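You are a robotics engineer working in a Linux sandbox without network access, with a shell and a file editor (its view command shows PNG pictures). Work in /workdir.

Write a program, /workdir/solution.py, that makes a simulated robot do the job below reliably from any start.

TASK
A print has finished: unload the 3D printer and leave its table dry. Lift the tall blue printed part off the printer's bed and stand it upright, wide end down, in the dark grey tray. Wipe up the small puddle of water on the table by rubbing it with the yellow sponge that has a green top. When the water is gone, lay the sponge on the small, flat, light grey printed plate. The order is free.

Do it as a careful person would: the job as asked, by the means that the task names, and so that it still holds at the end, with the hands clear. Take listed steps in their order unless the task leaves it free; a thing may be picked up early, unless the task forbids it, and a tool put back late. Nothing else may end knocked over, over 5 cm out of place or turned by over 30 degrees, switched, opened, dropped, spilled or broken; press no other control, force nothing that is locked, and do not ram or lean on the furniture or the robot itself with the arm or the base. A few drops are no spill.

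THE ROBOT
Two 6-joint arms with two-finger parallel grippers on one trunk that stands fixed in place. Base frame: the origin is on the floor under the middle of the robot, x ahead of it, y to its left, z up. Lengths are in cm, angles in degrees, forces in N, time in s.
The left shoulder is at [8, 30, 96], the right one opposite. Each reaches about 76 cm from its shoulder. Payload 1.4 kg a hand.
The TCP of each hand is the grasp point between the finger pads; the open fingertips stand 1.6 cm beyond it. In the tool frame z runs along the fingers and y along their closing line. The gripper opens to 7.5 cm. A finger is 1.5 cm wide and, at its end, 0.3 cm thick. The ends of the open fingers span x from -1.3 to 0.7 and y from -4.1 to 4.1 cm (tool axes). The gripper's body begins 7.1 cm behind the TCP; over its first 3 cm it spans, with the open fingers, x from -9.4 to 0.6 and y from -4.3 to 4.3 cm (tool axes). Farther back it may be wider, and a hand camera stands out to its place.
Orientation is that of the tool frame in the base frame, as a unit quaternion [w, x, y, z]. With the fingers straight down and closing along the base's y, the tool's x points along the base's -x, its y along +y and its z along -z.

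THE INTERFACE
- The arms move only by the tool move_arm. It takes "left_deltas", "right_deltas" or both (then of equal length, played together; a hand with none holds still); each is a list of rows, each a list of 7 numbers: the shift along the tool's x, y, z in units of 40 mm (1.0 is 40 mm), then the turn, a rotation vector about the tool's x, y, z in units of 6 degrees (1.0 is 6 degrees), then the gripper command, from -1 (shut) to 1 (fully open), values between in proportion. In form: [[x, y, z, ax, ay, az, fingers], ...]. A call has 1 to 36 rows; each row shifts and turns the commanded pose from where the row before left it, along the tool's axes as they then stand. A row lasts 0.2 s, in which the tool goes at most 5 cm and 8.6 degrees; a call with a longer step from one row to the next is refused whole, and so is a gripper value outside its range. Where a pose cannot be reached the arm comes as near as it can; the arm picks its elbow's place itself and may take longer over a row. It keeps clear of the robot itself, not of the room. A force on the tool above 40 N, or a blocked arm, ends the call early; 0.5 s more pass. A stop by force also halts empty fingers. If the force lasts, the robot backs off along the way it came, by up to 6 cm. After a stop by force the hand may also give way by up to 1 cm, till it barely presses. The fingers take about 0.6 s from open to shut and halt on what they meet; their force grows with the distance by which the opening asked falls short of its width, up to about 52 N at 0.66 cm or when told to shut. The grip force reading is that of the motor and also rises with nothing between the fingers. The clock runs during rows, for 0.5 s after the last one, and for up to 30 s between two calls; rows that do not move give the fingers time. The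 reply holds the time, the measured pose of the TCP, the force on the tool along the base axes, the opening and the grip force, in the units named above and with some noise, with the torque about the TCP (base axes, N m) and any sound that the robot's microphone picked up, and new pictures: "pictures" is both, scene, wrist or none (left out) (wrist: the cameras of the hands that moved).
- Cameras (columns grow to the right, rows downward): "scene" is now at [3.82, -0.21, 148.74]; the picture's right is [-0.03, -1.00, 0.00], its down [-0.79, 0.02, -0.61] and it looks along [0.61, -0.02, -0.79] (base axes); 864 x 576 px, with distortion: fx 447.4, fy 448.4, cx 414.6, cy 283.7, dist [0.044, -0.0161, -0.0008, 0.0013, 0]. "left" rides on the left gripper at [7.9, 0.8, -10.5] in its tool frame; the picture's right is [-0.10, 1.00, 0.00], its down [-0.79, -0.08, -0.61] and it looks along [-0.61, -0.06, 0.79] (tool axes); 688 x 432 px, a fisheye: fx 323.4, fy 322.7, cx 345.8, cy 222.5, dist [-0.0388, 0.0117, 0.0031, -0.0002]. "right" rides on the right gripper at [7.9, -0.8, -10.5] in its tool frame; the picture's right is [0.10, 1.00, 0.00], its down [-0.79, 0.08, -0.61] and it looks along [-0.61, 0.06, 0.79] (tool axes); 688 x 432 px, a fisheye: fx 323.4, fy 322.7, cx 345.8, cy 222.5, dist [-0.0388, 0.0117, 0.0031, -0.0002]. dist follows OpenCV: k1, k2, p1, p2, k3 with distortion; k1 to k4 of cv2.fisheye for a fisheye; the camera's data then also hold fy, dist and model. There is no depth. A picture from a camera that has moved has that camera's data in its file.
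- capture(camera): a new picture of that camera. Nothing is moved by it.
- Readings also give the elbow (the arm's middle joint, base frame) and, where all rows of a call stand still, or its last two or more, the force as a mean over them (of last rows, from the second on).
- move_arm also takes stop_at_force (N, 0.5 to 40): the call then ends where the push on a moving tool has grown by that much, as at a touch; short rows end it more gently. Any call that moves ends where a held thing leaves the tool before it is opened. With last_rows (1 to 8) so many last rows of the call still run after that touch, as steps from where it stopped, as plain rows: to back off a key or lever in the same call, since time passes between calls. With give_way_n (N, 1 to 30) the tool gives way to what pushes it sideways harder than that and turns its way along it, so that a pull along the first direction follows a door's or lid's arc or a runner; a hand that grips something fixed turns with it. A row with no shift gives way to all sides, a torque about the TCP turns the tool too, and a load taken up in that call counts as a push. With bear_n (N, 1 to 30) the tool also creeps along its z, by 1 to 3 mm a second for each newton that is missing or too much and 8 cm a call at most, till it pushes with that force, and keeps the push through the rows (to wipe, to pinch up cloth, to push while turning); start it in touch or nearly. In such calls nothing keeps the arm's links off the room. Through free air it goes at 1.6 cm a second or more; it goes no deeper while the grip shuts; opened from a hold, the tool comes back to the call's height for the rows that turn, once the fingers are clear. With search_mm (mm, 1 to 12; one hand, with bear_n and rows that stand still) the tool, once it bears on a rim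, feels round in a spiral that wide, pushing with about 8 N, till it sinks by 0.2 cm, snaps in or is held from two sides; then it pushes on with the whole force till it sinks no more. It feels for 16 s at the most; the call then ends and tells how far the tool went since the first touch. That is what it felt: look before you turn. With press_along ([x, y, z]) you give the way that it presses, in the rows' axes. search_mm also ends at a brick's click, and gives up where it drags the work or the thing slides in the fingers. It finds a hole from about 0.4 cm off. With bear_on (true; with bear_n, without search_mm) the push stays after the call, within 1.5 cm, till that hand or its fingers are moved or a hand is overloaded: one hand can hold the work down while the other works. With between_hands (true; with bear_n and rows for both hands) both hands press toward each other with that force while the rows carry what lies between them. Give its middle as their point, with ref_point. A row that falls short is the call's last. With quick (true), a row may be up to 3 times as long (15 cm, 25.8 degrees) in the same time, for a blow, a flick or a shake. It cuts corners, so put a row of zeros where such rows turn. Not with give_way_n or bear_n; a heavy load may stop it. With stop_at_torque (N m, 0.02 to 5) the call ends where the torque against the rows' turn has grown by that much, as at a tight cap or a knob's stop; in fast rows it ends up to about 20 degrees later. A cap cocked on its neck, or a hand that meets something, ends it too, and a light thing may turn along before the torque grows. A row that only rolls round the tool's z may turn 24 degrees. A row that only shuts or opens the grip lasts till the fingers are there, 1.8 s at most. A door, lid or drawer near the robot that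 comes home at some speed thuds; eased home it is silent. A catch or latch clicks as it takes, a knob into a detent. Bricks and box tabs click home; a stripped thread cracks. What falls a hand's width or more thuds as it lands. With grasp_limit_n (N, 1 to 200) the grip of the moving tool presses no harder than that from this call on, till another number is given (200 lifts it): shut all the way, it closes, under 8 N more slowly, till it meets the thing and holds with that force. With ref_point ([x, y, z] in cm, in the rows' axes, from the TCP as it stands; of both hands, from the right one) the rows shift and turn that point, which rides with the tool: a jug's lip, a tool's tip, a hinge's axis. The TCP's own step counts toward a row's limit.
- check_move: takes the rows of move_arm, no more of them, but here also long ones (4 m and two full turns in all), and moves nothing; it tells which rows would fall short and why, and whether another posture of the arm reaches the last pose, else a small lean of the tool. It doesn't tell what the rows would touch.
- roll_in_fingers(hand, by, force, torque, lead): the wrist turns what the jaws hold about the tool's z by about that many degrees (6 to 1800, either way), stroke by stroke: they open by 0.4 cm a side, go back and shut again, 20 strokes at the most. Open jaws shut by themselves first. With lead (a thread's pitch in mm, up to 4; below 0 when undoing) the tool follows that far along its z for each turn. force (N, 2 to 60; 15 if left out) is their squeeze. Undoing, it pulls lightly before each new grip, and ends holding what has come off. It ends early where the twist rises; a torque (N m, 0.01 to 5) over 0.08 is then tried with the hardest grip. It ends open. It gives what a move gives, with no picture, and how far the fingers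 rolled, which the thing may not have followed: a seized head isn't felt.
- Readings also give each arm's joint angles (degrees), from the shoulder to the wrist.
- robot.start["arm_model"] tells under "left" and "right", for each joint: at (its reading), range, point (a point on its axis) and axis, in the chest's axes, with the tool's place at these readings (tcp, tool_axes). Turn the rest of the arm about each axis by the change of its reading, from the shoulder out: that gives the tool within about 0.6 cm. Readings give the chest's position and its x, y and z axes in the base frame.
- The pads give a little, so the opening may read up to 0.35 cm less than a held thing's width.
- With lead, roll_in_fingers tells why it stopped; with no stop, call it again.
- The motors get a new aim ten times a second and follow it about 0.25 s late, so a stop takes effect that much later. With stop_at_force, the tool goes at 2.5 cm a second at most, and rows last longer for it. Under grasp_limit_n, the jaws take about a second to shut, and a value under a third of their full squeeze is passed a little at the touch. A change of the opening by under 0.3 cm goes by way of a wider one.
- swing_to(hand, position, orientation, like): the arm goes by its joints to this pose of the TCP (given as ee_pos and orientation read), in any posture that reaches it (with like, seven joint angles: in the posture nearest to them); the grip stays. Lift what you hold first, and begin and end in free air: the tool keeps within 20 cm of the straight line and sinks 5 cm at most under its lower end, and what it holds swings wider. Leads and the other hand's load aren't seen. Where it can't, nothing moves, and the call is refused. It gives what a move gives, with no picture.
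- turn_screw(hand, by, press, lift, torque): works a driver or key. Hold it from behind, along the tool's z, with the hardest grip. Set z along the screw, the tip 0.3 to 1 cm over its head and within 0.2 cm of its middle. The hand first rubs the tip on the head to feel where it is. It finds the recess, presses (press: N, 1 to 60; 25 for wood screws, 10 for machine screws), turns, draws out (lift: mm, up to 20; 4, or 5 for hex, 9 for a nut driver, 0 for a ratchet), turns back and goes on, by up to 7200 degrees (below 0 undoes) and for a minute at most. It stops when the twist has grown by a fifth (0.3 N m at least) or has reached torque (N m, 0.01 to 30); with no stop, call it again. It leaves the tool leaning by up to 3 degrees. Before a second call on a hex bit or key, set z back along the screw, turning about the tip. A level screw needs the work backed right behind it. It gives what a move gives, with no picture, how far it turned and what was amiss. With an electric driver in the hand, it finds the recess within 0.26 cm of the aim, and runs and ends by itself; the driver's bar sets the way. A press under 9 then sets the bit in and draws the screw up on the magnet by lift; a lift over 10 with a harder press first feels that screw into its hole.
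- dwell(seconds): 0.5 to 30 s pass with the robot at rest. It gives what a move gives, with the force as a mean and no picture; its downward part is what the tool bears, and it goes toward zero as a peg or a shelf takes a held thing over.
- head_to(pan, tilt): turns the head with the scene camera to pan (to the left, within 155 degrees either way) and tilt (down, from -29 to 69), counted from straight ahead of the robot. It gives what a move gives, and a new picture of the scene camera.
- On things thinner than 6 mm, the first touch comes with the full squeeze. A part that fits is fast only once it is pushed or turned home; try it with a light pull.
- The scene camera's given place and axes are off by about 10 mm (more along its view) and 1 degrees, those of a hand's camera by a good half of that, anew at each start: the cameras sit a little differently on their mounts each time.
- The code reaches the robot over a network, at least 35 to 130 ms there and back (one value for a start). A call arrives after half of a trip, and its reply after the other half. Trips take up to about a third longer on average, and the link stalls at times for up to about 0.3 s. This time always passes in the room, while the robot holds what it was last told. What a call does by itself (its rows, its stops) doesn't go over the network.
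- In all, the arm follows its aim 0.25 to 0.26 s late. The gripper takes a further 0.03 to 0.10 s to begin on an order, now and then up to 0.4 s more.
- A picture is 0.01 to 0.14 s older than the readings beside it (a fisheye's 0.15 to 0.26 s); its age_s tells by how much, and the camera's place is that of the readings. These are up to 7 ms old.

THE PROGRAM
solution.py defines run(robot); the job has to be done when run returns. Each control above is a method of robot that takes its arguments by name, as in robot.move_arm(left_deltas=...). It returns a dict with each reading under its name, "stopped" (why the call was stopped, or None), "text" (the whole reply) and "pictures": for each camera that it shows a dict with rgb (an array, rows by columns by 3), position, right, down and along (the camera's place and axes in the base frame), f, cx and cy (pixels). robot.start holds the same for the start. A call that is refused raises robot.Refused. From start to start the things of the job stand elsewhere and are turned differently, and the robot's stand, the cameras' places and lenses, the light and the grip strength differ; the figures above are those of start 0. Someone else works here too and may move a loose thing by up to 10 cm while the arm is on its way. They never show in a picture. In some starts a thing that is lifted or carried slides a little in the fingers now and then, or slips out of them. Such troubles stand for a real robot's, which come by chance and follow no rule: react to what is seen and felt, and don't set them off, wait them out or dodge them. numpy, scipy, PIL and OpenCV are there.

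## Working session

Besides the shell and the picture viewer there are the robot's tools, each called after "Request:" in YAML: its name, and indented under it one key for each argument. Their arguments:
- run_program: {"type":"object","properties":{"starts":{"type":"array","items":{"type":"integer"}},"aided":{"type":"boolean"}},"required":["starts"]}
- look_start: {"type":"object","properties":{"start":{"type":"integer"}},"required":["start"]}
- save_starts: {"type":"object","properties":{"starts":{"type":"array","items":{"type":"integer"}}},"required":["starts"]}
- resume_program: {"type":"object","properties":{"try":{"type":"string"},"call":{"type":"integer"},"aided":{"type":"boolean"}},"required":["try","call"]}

Start 0 reads:
time: 0.0
left_ee_pos: [30.52, 29.91, 103.29]
left_orientation: [0.0, 0.003, 1.0, -0.003]
left_wrist_force: [0.3, 1.2, 0.2]
left_wrist_torque: [-0.02, 0.01, 0.04]
left_width: 7.52
left_gripper_force: 0.0
left_joint angles: [0.0, 4.8, 0.0, 87.4, 87.8, 89.7, -0.2]
left_elbow: [10.2, 29.99, 122.29]
right_ee_pos: [23.77, -46.1, 103.44]
right_orientation: [0.003, 0.004, 1.0, 0.002]
right_wrist_force: [-0.2, 0.3, -0.7]
right_wrist_torque: [-0.01, 0.0, 0.0]
right_width: 7.52
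right_gripper_force: 0.0
right_joint angles: [-36.2, 1.4, 0.0, 90.8, 87.7, 89.7, -35.9]
right_elbow: [8.09, -31.59, 122.39]
chest position: [0.0, -0.0, 96.0]
chest axes: [[1.0, 0.0, 0.0], [0.0, 1.0, 0.0], [0.0, 0.0, 1.0]]
head pan, tilt: [-1.4, 52.1]
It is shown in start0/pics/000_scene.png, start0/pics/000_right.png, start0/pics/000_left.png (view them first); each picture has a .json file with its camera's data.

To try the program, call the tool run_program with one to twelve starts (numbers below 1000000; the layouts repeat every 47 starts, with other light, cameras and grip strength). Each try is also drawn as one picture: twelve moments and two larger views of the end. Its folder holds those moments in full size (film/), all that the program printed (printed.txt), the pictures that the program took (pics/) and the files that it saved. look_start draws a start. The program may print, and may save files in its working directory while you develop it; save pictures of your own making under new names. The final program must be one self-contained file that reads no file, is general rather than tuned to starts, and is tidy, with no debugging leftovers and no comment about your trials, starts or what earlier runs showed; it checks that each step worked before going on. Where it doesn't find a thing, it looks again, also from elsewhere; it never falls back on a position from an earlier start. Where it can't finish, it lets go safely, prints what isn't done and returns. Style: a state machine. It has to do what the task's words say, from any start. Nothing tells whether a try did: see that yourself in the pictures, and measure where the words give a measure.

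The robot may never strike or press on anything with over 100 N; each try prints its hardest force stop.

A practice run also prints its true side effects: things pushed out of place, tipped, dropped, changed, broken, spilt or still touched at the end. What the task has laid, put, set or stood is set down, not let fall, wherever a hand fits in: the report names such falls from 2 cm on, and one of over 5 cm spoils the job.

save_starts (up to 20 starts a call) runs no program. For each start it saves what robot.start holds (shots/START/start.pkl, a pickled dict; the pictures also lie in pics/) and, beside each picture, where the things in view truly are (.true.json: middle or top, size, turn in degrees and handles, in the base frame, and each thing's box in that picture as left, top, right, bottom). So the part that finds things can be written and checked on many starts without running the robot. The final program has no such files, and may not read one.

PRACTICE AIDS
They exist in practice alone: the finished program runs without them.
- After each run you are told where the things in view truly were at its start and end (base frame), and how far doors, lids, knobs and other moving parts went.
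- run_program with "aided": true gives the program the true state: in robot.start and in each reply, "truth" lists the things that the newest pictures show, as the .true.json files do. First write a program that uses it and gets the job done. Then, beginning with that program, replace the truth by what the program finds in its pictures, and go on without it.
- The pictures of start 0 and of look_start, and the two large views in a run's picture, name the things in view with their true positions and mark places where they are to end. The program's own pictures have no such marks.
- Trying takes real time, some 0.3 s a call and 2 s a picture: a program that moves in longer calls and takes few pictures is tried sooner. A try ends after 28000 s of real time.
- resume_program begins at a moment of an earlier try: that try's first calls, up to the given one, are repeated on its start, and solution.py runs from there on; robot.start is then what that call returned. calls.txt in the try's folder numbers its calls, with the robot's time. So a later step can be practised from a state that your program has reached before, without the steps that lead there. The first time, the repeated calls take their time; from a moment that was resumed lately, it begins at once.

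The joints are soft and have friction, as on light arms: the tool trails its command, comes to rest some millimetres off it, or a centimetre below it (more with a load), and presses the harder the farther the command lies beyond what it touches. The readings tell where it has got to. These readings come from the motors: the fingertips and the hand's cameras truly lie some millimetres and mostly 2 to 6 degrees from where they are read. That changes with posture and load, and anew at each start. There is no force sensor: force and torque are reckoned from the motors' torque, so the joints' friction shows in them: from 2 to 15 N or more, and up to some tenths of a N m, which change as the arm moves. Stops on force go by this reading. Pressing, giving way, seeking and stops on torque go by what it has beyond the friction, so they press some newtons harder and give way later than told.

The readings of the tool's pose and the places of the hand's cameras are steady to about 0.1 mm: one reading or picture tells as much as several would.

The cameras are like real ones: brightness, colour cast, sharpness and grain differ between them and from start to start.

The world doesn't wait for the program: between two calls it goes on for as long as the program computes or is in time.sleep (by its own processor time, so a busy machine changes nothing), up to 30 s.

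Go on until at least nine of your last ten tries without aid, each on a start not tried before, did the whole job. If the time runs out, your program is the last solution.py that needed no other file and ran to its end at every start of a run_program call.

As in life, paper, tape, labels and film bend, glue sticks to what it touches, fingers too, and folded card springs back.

```bash
cd /workdir; ls -laR . | head -50; cat start0/pics/*.json; nproc; python3 -c "import cv2, scipy, numpy, sys; print(cv2.__version__, scipy.__version__, numpy.__version__, sys.version)"
```

```text
.:
total 16
drwxr-xr-x  4 agent agent 4096 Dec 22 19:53 .
drwxr-xr-x 22 root  root  4096 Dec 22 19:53 ..
drwxr-xr-x  2 agent agent 4096 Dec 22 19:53 pics
drwxr-xr-x  3 agent agent 4096 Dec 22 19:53 start0

./pics:
total 8
drwxr-xr-x 2 agent agent 4096 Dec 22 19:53 .
drwxr-xr-x 4 agent agent 4096 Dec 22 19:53 ..

./start0:
total 12
drwxr-xr-x 3 agent agent 4096 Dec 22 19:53 .
drwxr-xr-x 4 agent agent 4096 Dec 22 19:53 ..
drwxr-xr-x 2 agent agent 4096 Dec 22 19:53 pics

./start0/pics:
total 1480
drwxr-xr-x 2 agent agent   4096 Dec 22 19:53 .
drwxr-xr-x 3 agent agent   4096 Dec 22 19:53 ..
-rw-r--r-- 1 agent agent    272 Jan  1  1970 000_left.json
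-rw-r--r-- 1 agent agent 328486 Jan  1  1970 000_left.png
-rw-r--r-- 1 agent agent    273 Jan  1  1970 000_right.json
-rw-r--r-- 1 agent agent 401305 Jan  1  1970 000_right.png
-rw-r--r-- 1 agent agent    272 Jan  1  1970 000_scene.json
-rw-r--r-- 1 agent agent 758344 Jan  1  1970 000_scene.png
{"position": [22.54, 30.79, 113.76], "right": [0.1023, 0.9948, -0.0048], "down": [0.787, -0.078, 0.612], "along": [0.6084, -0.0664, -0.7908], "f": 323.4, "cx": 345.8, "cy": 222.5, "fy": 322.7, "dist": [-0.0388, 0.0117, 0.0031, -0.0002], "model": "fisheye", "age_s": 0.243}{"position": [15.77, -46.92, 113.87], "right": [-0.0908, 0.9958, 0.0025], "down": [0.784, 0.0699, 0.6168], "along": [0.6141, 0.0579, -0.7871], "f": 323.4, "cx": 345.8, "cy": 222.5, "fy": 322.7, "dist": [-0.0388, 0.0117, 0.0031, -0.0002], "model": "fisheye", "age_s": 0.203}{"position": [3.82, -0.21, 148.74], "right": [-0.025, -0.9997, 0.0], "down": [-0.789, 0.0197, -0.6141], "along": [0.6139, -0.0153, -0.7892], "f": 447.4, "cx": 414.6, "cy": 283.7, "fy": 448.4, "dist": [0.044, -0.0161, -0.0008, 0.0013, 0], "model": "radial", "age_s": 0.043}2
4.12.0 1.16.1 2.3.5 3.13.15 (main, Aug  5 2026, 12:25:43) [GCC 15.3.0]
```

View /workdir/start0/pics/000_scene.png

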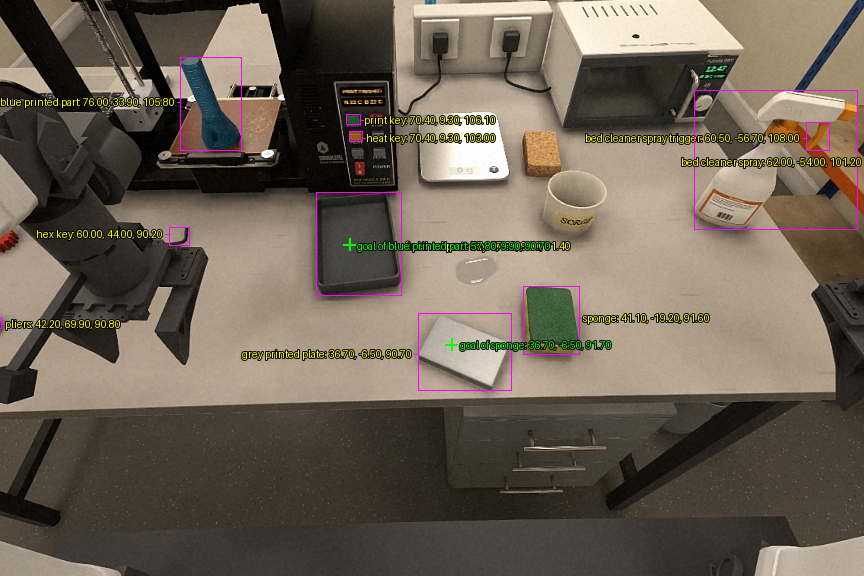

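View /workdir/start0/pics/000_right.png

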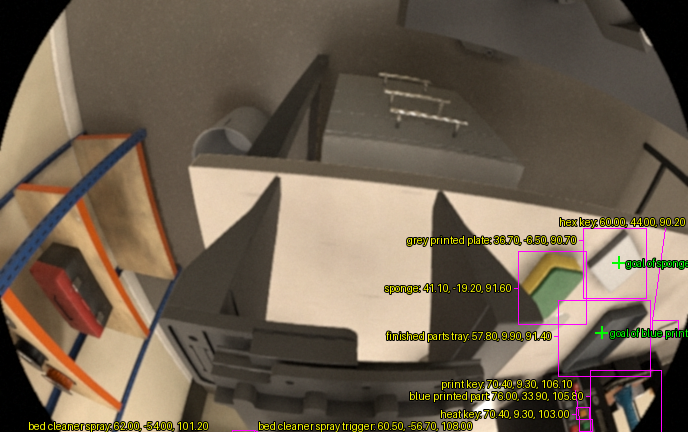

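View /workdir/start0/pics/000_left.png

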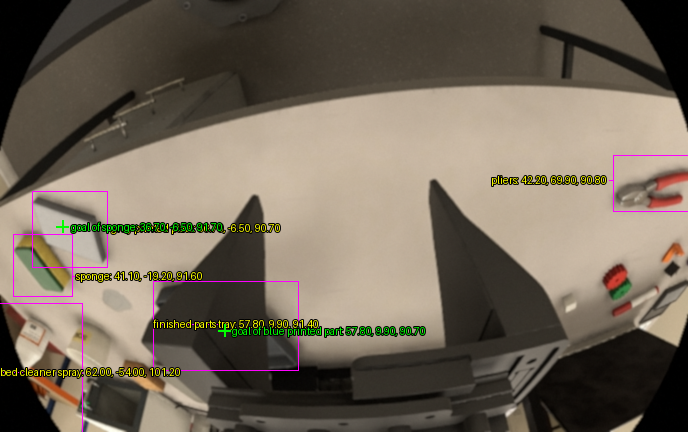

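Request:
save_starts:
  starts: [0,1,2,3,4,5,6,7,8,9,10,11,12,13,14,15,16,17,18,19]

```text
shots/0: start.pkl, pics/000_scene.true.json, pics/000_right.true.json, pics/000_left.true.json
shots/1: start.pkl, pics/000_scene.true.json, pics/000_right.true.json, pics/000_left.true.json
shots/2: start.pkl, pics/000_scene.true.json, pics/000_right.true.json, pics/000_left.true.json
shots/3: start.pkl, pics/000_scene.true.json, pics/000_right.true.json, pics/000_left.true.json
shots/4: start.pkl, pics/000_scene.true.json, pics/000_right.true.json, pics/000_left.true.json
shots/5: start.pkl, pics/000_scene.true.json, pics/000_right.true.json, pics/000_left.true.json
shots/6: start.pkl, pics/000_scene.true.json, pics/000_right.true.json, pics/000_left.true.json
shots/7: start.pkl, pics/000_scene.true.json, pics/000_right.true.json, pics/000_left.true.json
shots/8: start.pkl, pics/000_scene.true.json, pics/000_right.true.json, pics/000_left.true.json
shots/9: start.pkl, pics/000_scene.true.json, pics/000_right.true.json, pics/000_left.true.json
shots/10: start.pkl, pics/000_scene.true.json, pics/000_right.true.json, pics/000_left.true.json
start 11: the simulator could not run this start; take another
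shots/12: start.pkl, pics/000_scene.true.json, pics/000_right.true.json, pics/000_left.true.json
shots/13: start.pkl, pics/000_scene.true.json, pics/000_right.true.json, pics/000_left.true.json
shots/14: start.pkl, pics/000_scene.true.json, pics/000_right.true.json, pics/000_left.true.json
shots/15: start.pkl, pics/000_scene.true.json, pics/000_right.true.json, pics/000_left.true.json
shots/16: start.pkl, pics/000_scene.true.json, pics/000_right.true.json, pics/000_left.true.json
shots/17: start.pkl, pics/000_scene.true.json, pics/000_right.true.json, pics/000_left.true.json
shots/18: start.pkl, pics/000_scene.true.json, pics/000_right.true.json, pics/000_left.true.json
shots/19: start.pkl, pics/000_scene.true.json, pics/000_right.true.json, pics/000_left.true.json
```

```bash
cd /workdir; ls -R shots/0; cat shots/0/pics/000_scene.true.json; echo; python3 -c "
import pickle
s=pickle.load(open('shots/0/start.pkl','rb'))
for k,v in s.items():
    if k=='pictures':
        for c,p in v.items():
            print(c,{a:(b if a!='rgb' else b.shape) for a,b in p.items()})
    else: print(k,':',v)
"
```

```text
shots/0:
pics
start.pkl

shots/0/pics:
000_left.json
000_left.png
000_left.true.json
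000_right.json
000_right.png
000_right.true.json
000_scene.json
000_scene.png
000_scene.true.json
{"time_s": 0.0, "things": [{"name": "blue printed part", "centre": [76.0, 33.9, 105.8], "size": [6.3, 6.3, 13.8], "yaw": -90.0, "tilt": 0, "foot_top_z": [98.9, 112.7], "box": [180, 57, 241, 150]}, {"name": "finished parts tray", "centre": [57.8, 9.9, 91.4], "size": [20.0, 13.0, 2.8], "yaw": 7.0, "tilt": 0, "foot_top_z": [90.0, 92.8], "box": [316, 192, 401, 295]}, {"name": "sponge", "centre": [41.1, -19.2, 91.6], "corners": [[45.9, -16.7, 90.3], [37.0, -15.7, 92.9], [36.3, -21.7, 90.3], [45.2, -22.7, 90.3]], "top_z": 93.2, "box": [523, 286, 579, 354]}, {"name": "grey printed plate", "centre": [36.7, -6.5, 90.7], "size": [11.0, 7.5, 1.4], "yaw": 63.0, "tilt": 0, "foot_top_z": [90.0, 91.4], "box": [418, 313, 511, 390]}, {"name": "hex key", "centre": [60.0, 44.0, 90.2], "size": [9.5, 3.6, 0.5], "yaw": -78.0, "tilt": 0, "foot_top_z": [90.0, 90.5], "handles": [[58.3, 44.6, 90.2]], "box": [169, 227, 189, 245]}, {"name": "bed cleaner spray trigger", "centre": [60.5, -56.7, 108.0], "handles": [[60.1, -57.2, 107.5]], "moves": "turns", "axis": [0.87, -0.5, 0.0], "pivot": [60.7, -56.3, 110.3], "now": -0.0, "shut_open": [0.0, 20.0], "box": [806, 122, 829, 150]}, {"name": "bed cleaner spray", "centre": [62.0, -54.0, 101.2], "size": [9.9, 5.2, 22.5], "yaw": 60.0, "tilt": 0, "foot_top_z": [90.0, 112.5], "box": [694, 90, 857, 229]}, {"name": "pliers", "centre": [42.2, 69.9, 90.8], "size": [17.3, 4.0, 1.6], "yaw": -90.0, "tilt": 1, "foot_top_z": [89.8, 91.7], "handles": [[43.0, 73.9, 90.7]], "box": [-33, 317, 1, 328]}, {"name": "heat key", "centre": [70.4, 9.3, 103.0], "handles": [[70.0, 9.3, 103.0]], "moves": "slides", "axis": [1.0, 0.0, 0.0], "now": -0.0, "shut_open": [0.0, 0.3], "box": [349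, 131, 362, 141]}, {"name": "print key", "centre": [70.4, 9.3, 106.1], "handles": [[70.0, 9.3, 106.1]], "moves": "slides", "axis": [1.0, 0.0, 0.0], "now": -0.0, "shut_open": [0.0, 0.3], "box": [346, 114, 360, 124]}]}
stopped : None
text : time: 0.0
left_ee_pos: [30.52, 29.91, 103.29]
left_orientation: [0.0, 0.003, 1.0, -0.003]
left_wrist_force: [0.3, 1.2, 0.2]
left_wrist_torque: [-0.02, 0.01, 0.04]
left_width: 7.52
left_gripper_force: 0.0
left_joint angles: [0.0, 4.8, 0.0, 87.4, 87.8, 89.7, -0.2]
left_elbow: [10.2, 29.99, 122.29]
right_ee_pos: [23.77, -46.1, 103.44]
right_orientation: [0.003, 0.004, 1.0, 0.002]
right_wrist_force: [-0.2, 0.3, -0.7]
right_wrist_torque: [-0.01, 0.0, 0.0]
right_width: 7.52
right_gripper_force: 0.0
right_joint angles: [-36.2, 1.4, 0.0, 90.8, 87.7, 89.7, -35.9]
right_elbow: [8.09, -31.59, 122.39]
chest position: [0.0, -0.0, 96.0]
chest axes: [[1.0, 0.0, 0.0], [0.0, 1.0, 0.0], [0.0, 0.0, 1.0]]
head pan, tilt: [-1.4, 52.1]
time : 0.0
left_ee_pos : [30.52, 29.91, 103.29]
left_orientation : [0.0, 0.003, 1.0, -0.003]
left_wrist_force : [0.3, 1.2, 0.2]
left_wrist_torque : [-0.02, 0.01, 0.04]
left_width : 7.52
left_gripper_force : 0.0
left_joint angles : [0.0, 4.8, 0.0, 87.4, 87.8, 89.7, -0.2]
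left_elbow : [10.2, 29.99, 122.29]
right_ee_pos : [23.77, -46.1, 103.44]
right_orientation : [0.003, 0.004, 1.0, 0.002]
right_wrist_force : [-0.2, 0.3, -0.7]
right_wrist_torque : [-0.01, 0.0, 0.0]
right_width : 7.52
right_gripper_force : 0.0
right_joint angles : [-36.2, 1.4, 0.0, 90.8, 87.7, 89.7, -35.9]
right_elbow : [8.09, -31.59, 122.39]
chest position : [0.0, -0.0, 96.0]
chest axes : [[1.0, 0.0, 0.0], [0.0, 1.0, 0.0], [0.0, 0.0, 1.0]]
head pan, tilt : [-1.4, 52.1]
scene {'position': array([  3.82,  -0.21, 148.74]), 'right': array([-0.025 , -0.9997,  0.    ]), 'down': array([-0.789 ,  0.0197, -0.6141]), 'along': array([ 0.6139, -0.0153, -0.7892]), 'f': 447.4, 'cx': 414.6, 'cy': 283.7, 'fy': 448.4, 'dist': array([ 0.044 , -0.0161, -0.0008,  0.0013,  0.    ]), 'model': 'radial', 'age_s': 0.043, 'rgb': (576, 864, 3)}
right {'position': array([ 15.77, -46.92, 113.87]), 'right': array([-0.0908,  0.9958,  0.0025]), 'down': array([0.784 , 0.0699, 0.6168]), 'along': array([ 0.6141,  0.0579, -0.7871]), 'f': 323.4, 'cx': 345.8, 'cy': 222.5, 'fy': 322.7, 'dist': array([-0.0388,  0.0117,  0.0031, -0.0002]), 'model': 'fisheye', 'age_s': 0.203, 'rgb': (432, 688, 3)}
left {'position': array([ 22.54,  30.79, 113.76]), 'right': array([ 0.1023,  0.9948, -0.0048]), 'down': array([ 0.787, -0.078,  0.612]), 'along': array([ 0.6084, -0.0664, -0.7908]), 'f': 323.4, 'cx': 345.8, 'cy': 222.5, 'fy': 322.7, 'dist': array([-0.0388,  0.0117,  0.0031, -0.0002]), 'model': 'fisheye', 'age_s': 0.243, 'rgb': (432, 688, 3)}
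arm_model : {'left': {'at': [0.02, 4.82, 0.0, 87.43, 87.79, 89.74, -0.23], 'range': [[-148.0, 173.0], [-88.0, 118.0], [0.0, 0.0], [2.0, 175.0], [-88.0, 88.0], [2.0, 178.0], [-118.0, 118.0]], 'point': [[6.0, 30.0, -4.09], [8.0, 30.0, 0.0], [8.0, 30.0, 0.0], [10.22, 30.0, 26.31], [34.94, 29.99, 31.34], [38.88, 29.99, 23.93], [34.93, 29.97, 20.41]], 'axis': [[0.0, 0.0, -1.0], [0.0004, 1.0, 0.0], [0.0, 0.0, 0.0], [0.0004, 1.0, 0.0], [0.0004, 1.0, 0.0], [1.0, -0.0004, -0.0008], [0.0008, 0.0045, 1.0]], 'slides': [False, False, False, False, False, False, False], 'tcp': [30.52, 29.93, 7.31], 'tool_axes': [[-1.0, 0.0045, 0.0007], [0.0045, 1.0, -0.0045], [-0.0008, -0.0045, -1.0]]}, 'right': {'at': [-36.22, 1.39, 0.0, 90.77, 87.69, 89.66, -35.85], 'range': [[-148.0, 173.0], [-88.0, 118.0], [0.0, 0.0], [2.0, 175.0], [-88.0, 88.0], [2.0, 178.0], [-118.0, 118.0]], 'point': [[6.0, -30.0, -4.09], [7.61, -31.18, 0.0], [7.61, -31.18, 0.0], [8.13, -31.56, 26.39], [28.07, -46.16, 31.46], [31.27, -48.51, 24.07], [28.1, -46.16, 20.53]], 'axis': [[0.0, 0.0, 1.0], [0.5909, 0.8067, 0.0], [0.0, 0.0, 0.0], [0.5909, 0.8067, 0.0], [0.5909, 0.8067, 0.0], [-0.8067, 0.5909, -0.0026], [0.0056, 0.0033, -1.0]], 'slides': [False, False, False, False, False, False, False], 'tcp': [23.77, -46.09, 7.41], 'tool_axes': [[-1.0, 0.0064, -0.0056], [0.0064, 1.0, 0.0033], [0.0056, 0.0033, -1.0]]}}
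```

Request:
save_starts:
  starts: [20,21,22,23,24,25,26,27,28,29,30,31,32,33,34,35,36,37,38,39]

```text
shots/20: start.pkl, pics/000_scene.true.json, pics/000_right.true.json, pics/000_left.true.json
shots/21: start.pkl, pics/000_scene.true.json, pics/000_right.true.json, pics/000_left.true.json
shots/22: start.pkl, pics/000_scene.true.json, pics/000_right.true.json, pics/000_left.true.json
shots/23: start.pkl, pics/000_scene.true.json, pics/000_right.true.json, pics/000_left.true.json
shots/24: start.pkl, pics/000_scene.true.json, pics/000_right.true.json, pics/000_left.true.json
shots/25: start.pkl, pics/000_scene.true.json, pics/000_right.true.json, pics/000_left.true.json
shots/26: start.pkl, pics/000_scene.true.json, pics/000_right.true.json, pics/000_left.true.json
shots/27: start.pkl, pics/000_scene.true.json, pics/000_right.true.json, pics/000_left.true.json
shots/28: start.pkl, pics/000_scene.true.json, pics/000_right.true.json, pics/000_left.true.json
shots/29: start.pkl, pics/000_scene.true.json, pics/000_right.true.json, pics/000_left.true.json
shots/30: start.pkl, pics/000_scene.true.json, pics/000_right.true.json, pics/000_left.true.json
shots/31: start.pkl, pics/000_scene.true.json, pics/000_right.true.json, pics/000_left.true.json
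shots/32: start.pkl, pics/000_scene.true.json, pics/000_right.true.json, pics/000_left.true.json
shots/33: start.pkl, pics/000_scene.true.json, pics/000_right.true.json, pics/000_left.true.json
shots/34: start.pkl, pics/000_scene.true.json, pics/000_right.true.json, pics/000_left.true.json
shots/35: start.pkl, pics/000_scene.true.json, pics/000_right.true.json, pics/000_left.true.json
shots/36: start.pkl, pics/000_scene.true.json, pics/000_right.true.json, pics/000_left.true.json
shots/37: start.pkl, pics/000_scene.true.json, pics/000_right.true.json, pics/000_left.true.json
shots/38: start.pkl, pics/000_scene.true.json, pics/000_right.true.json, pics/000_left.true.json
shots/39: start.pkl, pics/000_scene.true.json, pics/000_right.true.json, pics/000_left.true.json
```

Request:
save_starts:
  starts: [40,41,42,43,44,45,46,58]

```text
shots/40: start.pkl, pics/000_scene.true.json, pics/000_right.true.json, pics/000_left.true.json
shots/41: start.pkl, pics/000_scene.true.json, pics/000_right.true.json, pics/000_left.true.json
shots/42: start.pkl, pics/000_scene.true.json, pics/000_right.true.json, pics/000_left.true.json
shots/43: start.pkl, pics/000_scene.true.json, pics/000_right.true.json, pics/000_left.true.json
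shots/44: start.pkl, pics/000_scene.true.json, pics/000_right.true.json, pics/000_left.true.json
shots/45: start.pkl, pics/000_scene.true.json, pics/000_right.true.json, pics/000_left.true.json
shots/46: start.pkl, pics/000_scene.true.json, pics/000_right.true.json, pics/000_left.true.json
start 58: the simulator could not run this start; take another
```

```bash
cd /workdir; mkdir -p dev; cat > dev/summ.py <<'E'
import json,glob,pickle,os
import numpy as np
from PIL import Image, ImageDraw
ids=sorted(int(d) for d in os.listdir('shots'))
for i in ids:
    T={}
    for c in ['left','right','scene']:
        for t in json.load(open(f'shots/{i}/pics/000_{c}.true.json'))['things']: T[t['name']]=t
    s=pickle.load(open(f'shots/{i}/start.pkl','rb'))
    def f(n):
        t=T.get(n)
        if not t: return '--'
        if 'corners' in t:
            c=np.array(t['corners']);e=c[1]-c[0];e2=c[2]-c[1]
            return f"{t['centre']} y{np.degrees(np.arctan2(e[1],e[0])):.0f} {np.hypot(*e[:2]):.1f}x{np.hypot(*e2[:2]):.1f} {t['top_z']}"
        return f"{t['centre']} y{t['yaw']:.0f} {t['size']}"
    print(i,'P',f('blue printed part'),'T',f('finished parts tray'),'S',f('sponge'),'G',f('grey printed plate'))
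for i in ids[:12]:
    s=pickle.load(open(f'shots/{i}/start.pkl','rb'))
    print(i,s['left_ee_pos'],s['right_ee_pos'],s['head pan, tilt'],s['chest position'],s['pictures']['scene']['position'],s['pictures']['scene']['f'])
for k in range(0,len(ids),12):
    M=Image.new('RGB',(576*3,384*4))
    for j,i in enumerate(ids[k:k+12]):
        s=pickle.load(open(f'shots/{i}/start.pkl','rb'))
        im=Image.fromarray(s['pictures']['scene']['rgb']).resize((576,384),Image.LANCZOS)
        ImageDraw.Draw(im).text((5,370),str(i),fill=(255,255,0))
        M.paste(im,(576*(j%3),384*(j//3)))
    M.save(f'dev/m{k//12}.jpg',quality=90)
E
python3 dev/summ.py
```

```text
0 P [76.0, 33.9, 105.8] y-90 [6.3, 6.3, 13.8] T [57.8, 9.9, 91.4] y7 [20.0, 13.0, 2.8] S [41.1, -19.2, 91.6] y174 9.0x6.0 93.2 G [36.7, -6.5, 90.7] y63 [11.0, 7.5, 1.4]
1 P [81.0, 28.9, 105.8] y-90 [6.3, 6.3, 13.8] T [62.5, 18.6, 91.4] y62 [20.0, 13.0, 2.8] S [47.6, -24.7, 91.6] y116 6.0x8.9 93.2 G [40.7, -4.8, 90.7] y125 [11.0, 7.5, 1.4]
2 P [76.0, 33.9, 105.8] y-90 [6.3, 6.3, 13.8] T [57.6, 20.9, 91.4] y133 [20.0, 13.0, 2.8] S [36.5, -21.7, 91.6] y141 6.0x8.9 93.2 G [36.8, 16.3, 90.7] y99 [11.0, 7.5, 1.4]
3 P [81.0, 23.9, 105.8] y-90 [6.3, 6.3, 13.8] T [65.2, 1.6, 91.4] y103 [20.0, 13.0, 2.8] S [56.8, -45.2, 91.6] y90 6.0x9.0 93.2 G [51.0, -5.2, 90.7] y-86 [11.0, 7.5, 1.4]
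4 P [81.0, 23.9, 105.8] y-90 [6.3, 6.3, 13.8] T [63.4, 1.9, 91.4] y-63 [20.0, 13.0, 2.8] S [39.9, -32.0, 91.6] y167 8.9x5.9 93.2 G [45.4, -10.1, 90.7] y-113 [11.0, 7.5, 1.4]
5 P [76.0, 33.9, 105.8] y-90 [6.3, 6.3, 13.8] T [58.6, 26.1, 91.4] y-108 [20.0, 13.0, 2.8] S [48.4, -37.6, 91.6] y107 9.0x6.0 93.2 G [40.4, 3.0, 90.7] y-174 [11.0, 7.5, 1.4]
6 P [81.0, 28.9, 105.8] y-90 [6.3, 6.3, 13.8] T [65.7, 7.6, 91.4] y96 [20.0, 13.0, 2.8] S [53.0, -31.7, 91.6] y155 6.0x8.9 93.2 G [43.9, -2.3, 90.7] y82 [11.0, 7.5, 1.4]
7 P [76.0, 23.9, 105.8] y-90 [6.3, 6.3, 13.8] T [58.4, 7.3, 91.4] y76 [20.0, 13.0, 2.8] S [48.6, -37.0, 91.6] y138 8.9x5.9 93.2 G [35.8, -19.0, 90.7] y37 [11.0, 7.5, 1.4]
8 P [76.0, 23.9, 105.8] y-90 [6.3, 6.3, 13.8] T [56.2, 7.5, 91.4] y97 [20.0, 13.0, 2.8] S [51.8, -35.9, 91.6] y107 9.0x6.1 93.2 G [33.8, -9.1, 90.7] y93 [11.0, 7.5, 1.4]
9 P [81.0, 23.9, 105.8] y-90 [6.3, 6.3, 13.8] T [66.3, -2.9, 91.4] y88 [20.0, 13.0, 2.8] S [57.0, -31.5, 91.6] y167 5.9x8.9 93.2 G [41.9, -5.2, 90.7] y26 [11.0, 7.5, 1.4]
10 P [81.0, 28.9, 105.8] y-90 [6.3, 6.3, 13.8] T [63.1, 10.0, 91.4] y171 [20.0, 13.0, 2.8] S [45.0, -38.7, 91.6] y91 9.0x6.0 93.2 G [43.6, 3.4, 90.7] y-100 [11.0, 7.5, 1.4]
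12 P [81.0, 28.9, 105.8] y-90 [6.3, 6.3, 13.8] T [67.5, 12.5, 91.4] y89 [20.0, 13.0, 2.8] S [49.7, -28.5, 91.6] y90 6.0x9.0 93.2 G [49.9, 3.2, 90.7] y57 [11.0, 7.5, 1.4]
13 P [76.0, 23.9, 105.8] y-90 [6.3, 6.3, 13.8] T [60.4, 7.4, 91.4] y97 [20.0, 13.0, 2.8] S [50.4, -39.8, 91.6] y120 6.0x9.0 93.2 G [40.7, -9.6, 90.7] y-43 [11.0, 7.5, 1.4]
14 P [81.0, 28.9, 105.8] y-90 [6.3, 6.3, 13.8] T [65.8, 14.5, 91.4] y103 [20.0, 13.0, 2.8] S [45.3, -30.8, 91.6] y95 6.0x8.9 93.2 G [42.0, -0.9, 90.7] y-112 [11.0, 7.5, 1.4]
15 P [76.0, 23.9, 105.8] y-90 [6.3, 6.3, 13.8] T [60.1, 10.6, 91.4] y-72 [20.0, 13.0, 2.8] S [41.0, -27.4, 91.6] y102 6.0x8.9 93.2 G [37.6, -8.1, 90.7] y79 [11.0, 7.5, 1.4]
16 P [81.0, 28.9, 105.8] y-90 [6.3, 6.3, 13.8] T [66.2, 6.0, 91.4] y-90 [20.0, 13.0, 2.8] S [55.4, -29.7, 91.6] y100 6.0x8.9 93.2 G [40.3, 3.5, 90.7] y149 [11.0, 7.5, 1.4]
17 P [81.0, 28.9, 105.8] y-90 [6.3, 6.3, 13.8] T [64.4, 4.8, 91.4] y99 [20.0, 13.0, 2.8] S [46.2, -35.6, 91.6] y95 6.0x8.9 93.2 G [39.2, 5.0, 90.7] y8 [11.0, 7.5, 1.4]
18 P [81.0, 18.9, 105.8] y-90 [6.3, 6.3, 13.8] T [63.1, -10.6, 91.4] y-169 [20.0, 13.0, 2.8] S [39.6, -45.2, 91.6] y99 6.0x9.0 93.2 G [43.0, -22.4, 90.7] y102 [11.0, 7.5, 1.4]
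19 P [81.0, 28.9, 105.8] y-90 [6.3, 6.3, 13.8] T [61.4, 9.7, 91.4] y106 [20.0, 13.0, 2.8] S [54.5, -27.0, 91.6] y174 9.0x6.0 93.2 G [43.5, 4.2, 90.7] y-78 [11.0, 7.5, 1.4]
20 P [81.0, 28.9, 105.8] y-90 [6.3, 6.3, 13.8] T [62.0, 14.1, 91.4] y166 [20.0, 13.0, 2.8] S [56.2, -34.3, 91.6] y91 6.0x8.9 93.2 G [42.5, -0.9, 90.7] y24 [11.0, 7.5, 1.4]
21 P [76.0, 33.9, 105.8] y-90 [6.3, 6.3, 13.8] T [58.3, 18.0, 91.4] y-117 [20.0, 13.0, 2.8] S [40.2, -20.3, 91.6] y157 6.0x9.0 93.2 G [35.2, 14.3, 90.7] y-44 [11.0, 7.5, 1.4]
22 P [76.0, 18.9, 105.8] y-90 [6.3, 6.3, 13.8] T [56.4, 6.4, 91.4] y129 [20.0, 13.0, 2.8] S [42.8, -51.1, 91.6] y141 9.0x6.0 93.2 G [35.7, -14.7, 90.7] y-144 [11.0, 7.5, 1.4]
23 P [76.0, 18.9, 105.8] y-90 [6.3, 6.3, 13.8] T [59.2, -5.7, 91.4] y81 [20.0, 13.0, 2.8] S [41.0, -48.4, 91.6] y104 9.0x6.0 93.2 G [43.1, -3.8, 90.7] y166 [11.0, 7.5, 1.4]
24 P [81.0, 23.9, 105.8] y-90 [6.3, 6.3, 13.8] T [63.5, -4.2, 91.4] y-1 [20.0, 13.0, 2.8] S [51.4, -30.9, 91.6] y103 5.9x8.9 93.2 G [44.4, 0.2, 90.7] y-12 [11.0, 7.5, 1.4]
25 P [76.0, 33.9, 105.8] y-90 [6.3, 6.3, 13.8] T [57.0, 11.9, 91.4] y-87 [20.0, 13.0, 2.8] S [40.0, -31.8, 91.6] y127 9.0x6.0 93.2 G [36.7, 5.4, 90.7] y-178 [11.0, 7.5, 1.4]
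26 P [81.0, 23.9, 105.8] y-90 [6.3, 6.3, 13.8] T [67.1, 2.6, 91.4] y89 [20.0, 13.0, 2.8] S [46.6, -32.9, 91.6] y99 6.0x9.0 93.2 G [52.0, -6.6, 90.7] y113 [11.0, 7.5, 1.4]
27 P [76.0, 33.9, 105.8] y-90 [6.3, 6.3, 13.8] T [56.6, 12.7, 91.4] y132 [20.0, 13.0, 2.8] S [49.7, -31.1, 91.6] y98 8.9x6.0 93.2 G [41.6, -7.9, 90.7] y85 [11.0, 7.5, 1.4]
28 P [76.0, 33.9, 105.8] y-90 [6.3, 6.3, 13.8] T [56.5, 19.5, 91.4] y17 [20.0, 13.0, 2.8] S [51.5, -34.3, 91.6] y92 6.0x9.0 93.2 G [45.4, 3.7, 90.7] y0 [11.0, 7.5, 1.4]
29 P [76.0, 28.9, 105.8] y-90 [6.3, 6.3, 13.8] T [56.3, 1.5, 91.4] y-87 [20.0, 13.0, 2.8] S [35.4, -23.1, 91.6] y119 9.0x6.0 93.2 G [37.2, 9.6, 90.7] y71 [11.0, 7.5, 1.4]
30 P [76.0, 28.9, 105.8] y-90 [6.3, 6.3, 13.8] T [56.5, 3.0, 91.4] y-119 [20.0, 13.0, 2.8] S [45.8, -39.7, 91.6] y143 9.0x6.0 93.2 G [39.1, 10.4, 90.7] y95 [11.0, 7.5, 1.4]
31 P [76.0, 23.9, 105.8] y-90 [6.3, 6.3, 13.8] T [61.1, 1.3, 91.4] y83 [20.0, 13.0, 2.8] S [40.0, -43.9, 91.6] y160 8.9x5.9 93.2 G [43.7, -2.7, 90.7] y-78 [11.0, 7.5, 1.4]
32 P [76.0, 33.9, 105.8] y-90 [6.3, 6.3, 13.8] T [57.4, 13.8, 91.4] y171 [20.0, 13.0, 2.8] S [47.8, -32.7, 91.6] y127 9.0x6.0 93.2 G [39.9, 11.3, 90.7] y-83 [11.0, 7.5, 1.4]
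33 P [76.0, 43.9, 105.8] y-90 [6.3, 6.3, 13.8] T [57.4, 23.3, 91.4] y170 [20.0, 13.0, 2.8] S [43.3, -18.1, 91.6] y91 6.0x8.9 93.2 G [38.3, 8.4, 90.7] y19 [11.0, 7.5, 1.4]
34 P [76.0, 33.9, 105.8] y-90 [6.3, 6.3, 13.8] T [58.8, 10.7, 91.4] y-63 [20.0, 13.0, 2.8] S [51.2, -27.5, 91.6] y150 6.0x9.0 93.2 G [39.0, 10.3, 90.7] y-110 [11.0, 7.5, 1.4]
35 P [76.0, 33.9, 105.8] y-90 [6.3, 6.3, 13.8] T [60.5, 26.5, 91.4] y76 [20.0, 13.0, 2.8] S [51.9, -29.7, 91.6] y123 8.9x6.0 93.2 G [38.2, 6.1, 90.7] y114 [11.0, 7.5, 1.4]
36 P [76.0, 33.9, 105.8] y-90 [6.3, 6.3, 13.8] T [56.2, 17.1, 91.4] y52 [20.0, 13.0, 2.8] S [49.8, -36.4, 91.6] y156 6.0x8.9 93.2 G [35.5, 13.4, 90.7] y172 [11.0, 7.5, 1.4]
37 P [81.0, 28.9, 105.8] y-90 [6.3, 6.3, 13.8] T [64.4, 3.6, 91.4] y-77 [20.0, 13.0, 2.8] S [45.2, -20.7, 91.6] y145 9.0x5.9 93.2 G [42.3, -0.6, 90.7] y140 [11.0, 7.5, 1.4]
38 P [81.0, 28.9, 105.8] y-90 [6.3, 6.3, 13.8] T [65.7, 9.6, 91.4] y-86 [20.0, 13.0, 2.8] S [54.7, -36.2, 91.6] y147 6.1x9.0 93.2 G [44.6, -5.0, 90.7] y-47 [11.0, 7.5, 1.4]
39 P [81.0, 23.9, 105.8] y-90 [6.3, 6.3, 13.8] T [63.3, 7.2, 91.4] y-2 [20.0, 13.0, 2.8] S [47.7, -33.2, 91.6] y158 5.9x9.0 93.2 G [42.9, -16.4, 90.7] y68 [11.0, 7.5, 1.4]
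40 P [76.0, 28.9, 105.8] y-90 [6.3, 6.3, 13.8] T [60.1, 3.1, 91.4] y87 [20.0, 13.0, 2.8] S [46.7, -32.5, 91.6] y150 6.0x9.0 93.2 G [44.4, 0.0, 90.7] y-37 [11.0, 7.5, 1.4]
41 P [81.0, 28.9, 105.8] y-90 [6.3, 6.3, 13.8] T [61.4, 14.6, 91.4] y71 [20.0, 13.0, 2.8] S [41.3, -19.2, 91.6] y147 6.0x9.0 93.2 G [39.8, 10.2, 90.7] y-165 [11.0, 7.5, 1.4]
42 P [81.0, 28.9, 105.8] y-90 [6.3, 6.3, 13.8] T [62.7, 3.3, 91.4] y-94 [20.0, 13.0, 2.8] S [47.1, -34.4, 91.6] y150 6.0x9.0 93.2 G [46.4, 5.6, 90.7] y-116 [11.0, 7.5, 1.4]
43 P [81.0, 28.9, 105.8] y-90 [6.3, 6.3, 13.8] T [61.7, 21.0, 91.4] y21 [20.0, 13.0, 2.8] S [45.9, -40.6, 91.6] y114 9.0x6.0 93.2 G [42.4, 11.3, 90.7] y-84 [11.0, 7.5, 1.4]
44 P [76.0, 33.9, 105.8] y-90 [6.3, 6.3, 13.8] T [60.8, 8.9, 91.4] y87 [20.0, 13.0, 2.8] S [35.8, -24.5, 91.6] y101 6.0x9.0 93.2 G [39.8, 15.9, 90.7] y-23 [11.0, 7.5, 1.4]
45 P [76.0, 33.9, 105.8] y-90 [6.3, 6.3, 13.8] T [58.2, 25.3, 91.4] y-91 [20.0, 13.0, 2.8] S [34.1, -25.4, 91.6] y160 8.9x5.9 93.2 G [36.9, 5.3, 90.7] y-92 [11.0, 7.5, 1.4]
46 P [76.0, 33.9, 105.8] y-90 [6.3, 6.3, 13.8] T [58.3, 14.6, 91.4] y-174 [20.0, 13.0, 2.8] S [50.5, -36.7, 91.6] y128 9.0x6.0 93.2 G [39.4, 3.8, 90.7] y-178 [11.0, 7.5, 1.4]
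0 [30.52, 29.91, 103.29] [23.77, -46.1, 103.44] [-1.4, 52.1] [0.0, -0.0, 96.0] [  3.82  -0.21 148.74] 447.4
1 [30.64, 30.07, 88.53] [30.59, -30.2, 88.44] [-12.0, 54.3] [0.0, 0.01, 96.01] [  3.38  -1.7  148.43] 351.9
2 [30.57, 30.17, 103.18] [23.77, -46.28, 103.46] [0.3, 47.9] [0.0, -0.01, 96.0] [4.2900e+00 5.0000e-02 1.4937e+02] 440.7
3 [30.59, 30.02, 88.5] [30.66, -30.21, 88.46] [-2.3, 38.6] [-0.01, 0.0, 96.01] [  5.17  -0.39 150.9 ] 440.8
4 [30.33, 30.18, 103.23] [23.66, -46.35, 103.45] [-3.0, 45.8] [0.0, -0.01, 96.01] [  4.5   -0.48 149.71] 420.6
5 [30.53, 30.09, 103.31] [23.68, -46.26, 103.42] [-6.5, 46.8] [-0.0, -0.0, 96.01] [  4.36  -1.02 149.56] 349.6
6 [30.64, 30.03, 88.54] [30.78, -29.77, 88.46] [-0.5, 41.0] [0.01, -0.01, 96.0] [ 4.970e+00 -8.000e-02  1.505e+02] 444.4
7 [30.51, 29.98, 103.29] [23.8, -46.18, 103.43] [-15.2, 48.3] [-0.01, 0.0, 95.99] [  4.33  -2.41 148.89] 335.2
8 [30.58, 29.77, 103.29] [23.79, -46.15, 103.42] [-12.3, 46.1] [0.02, 0.0, 96.0] [  4.28  -1.95 149.66] 356.4
9 [30.63, 29.97, 88.51] [30.62, -30.26, 88.44] [-16.0, 48.5] [0.01, 0.01, 96.01] [  3.89  -2.43 149.28] 379.3
10 [30.69, 29.99, 88.66] [31.01, -29.99, 88.61] [-0.6, 42.2] [0.01, -0.01, 96.01] [ 4.8600e+00 -9.0000e-02  1.5029e+02] 379.4
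12 [30.68, 29.98, 88.54] [30.6, -29.83, 88.46] [8.2, 44.8] [0.01, 0.0, 96.02] [  4.53   1.31 149.87] 364.7
```

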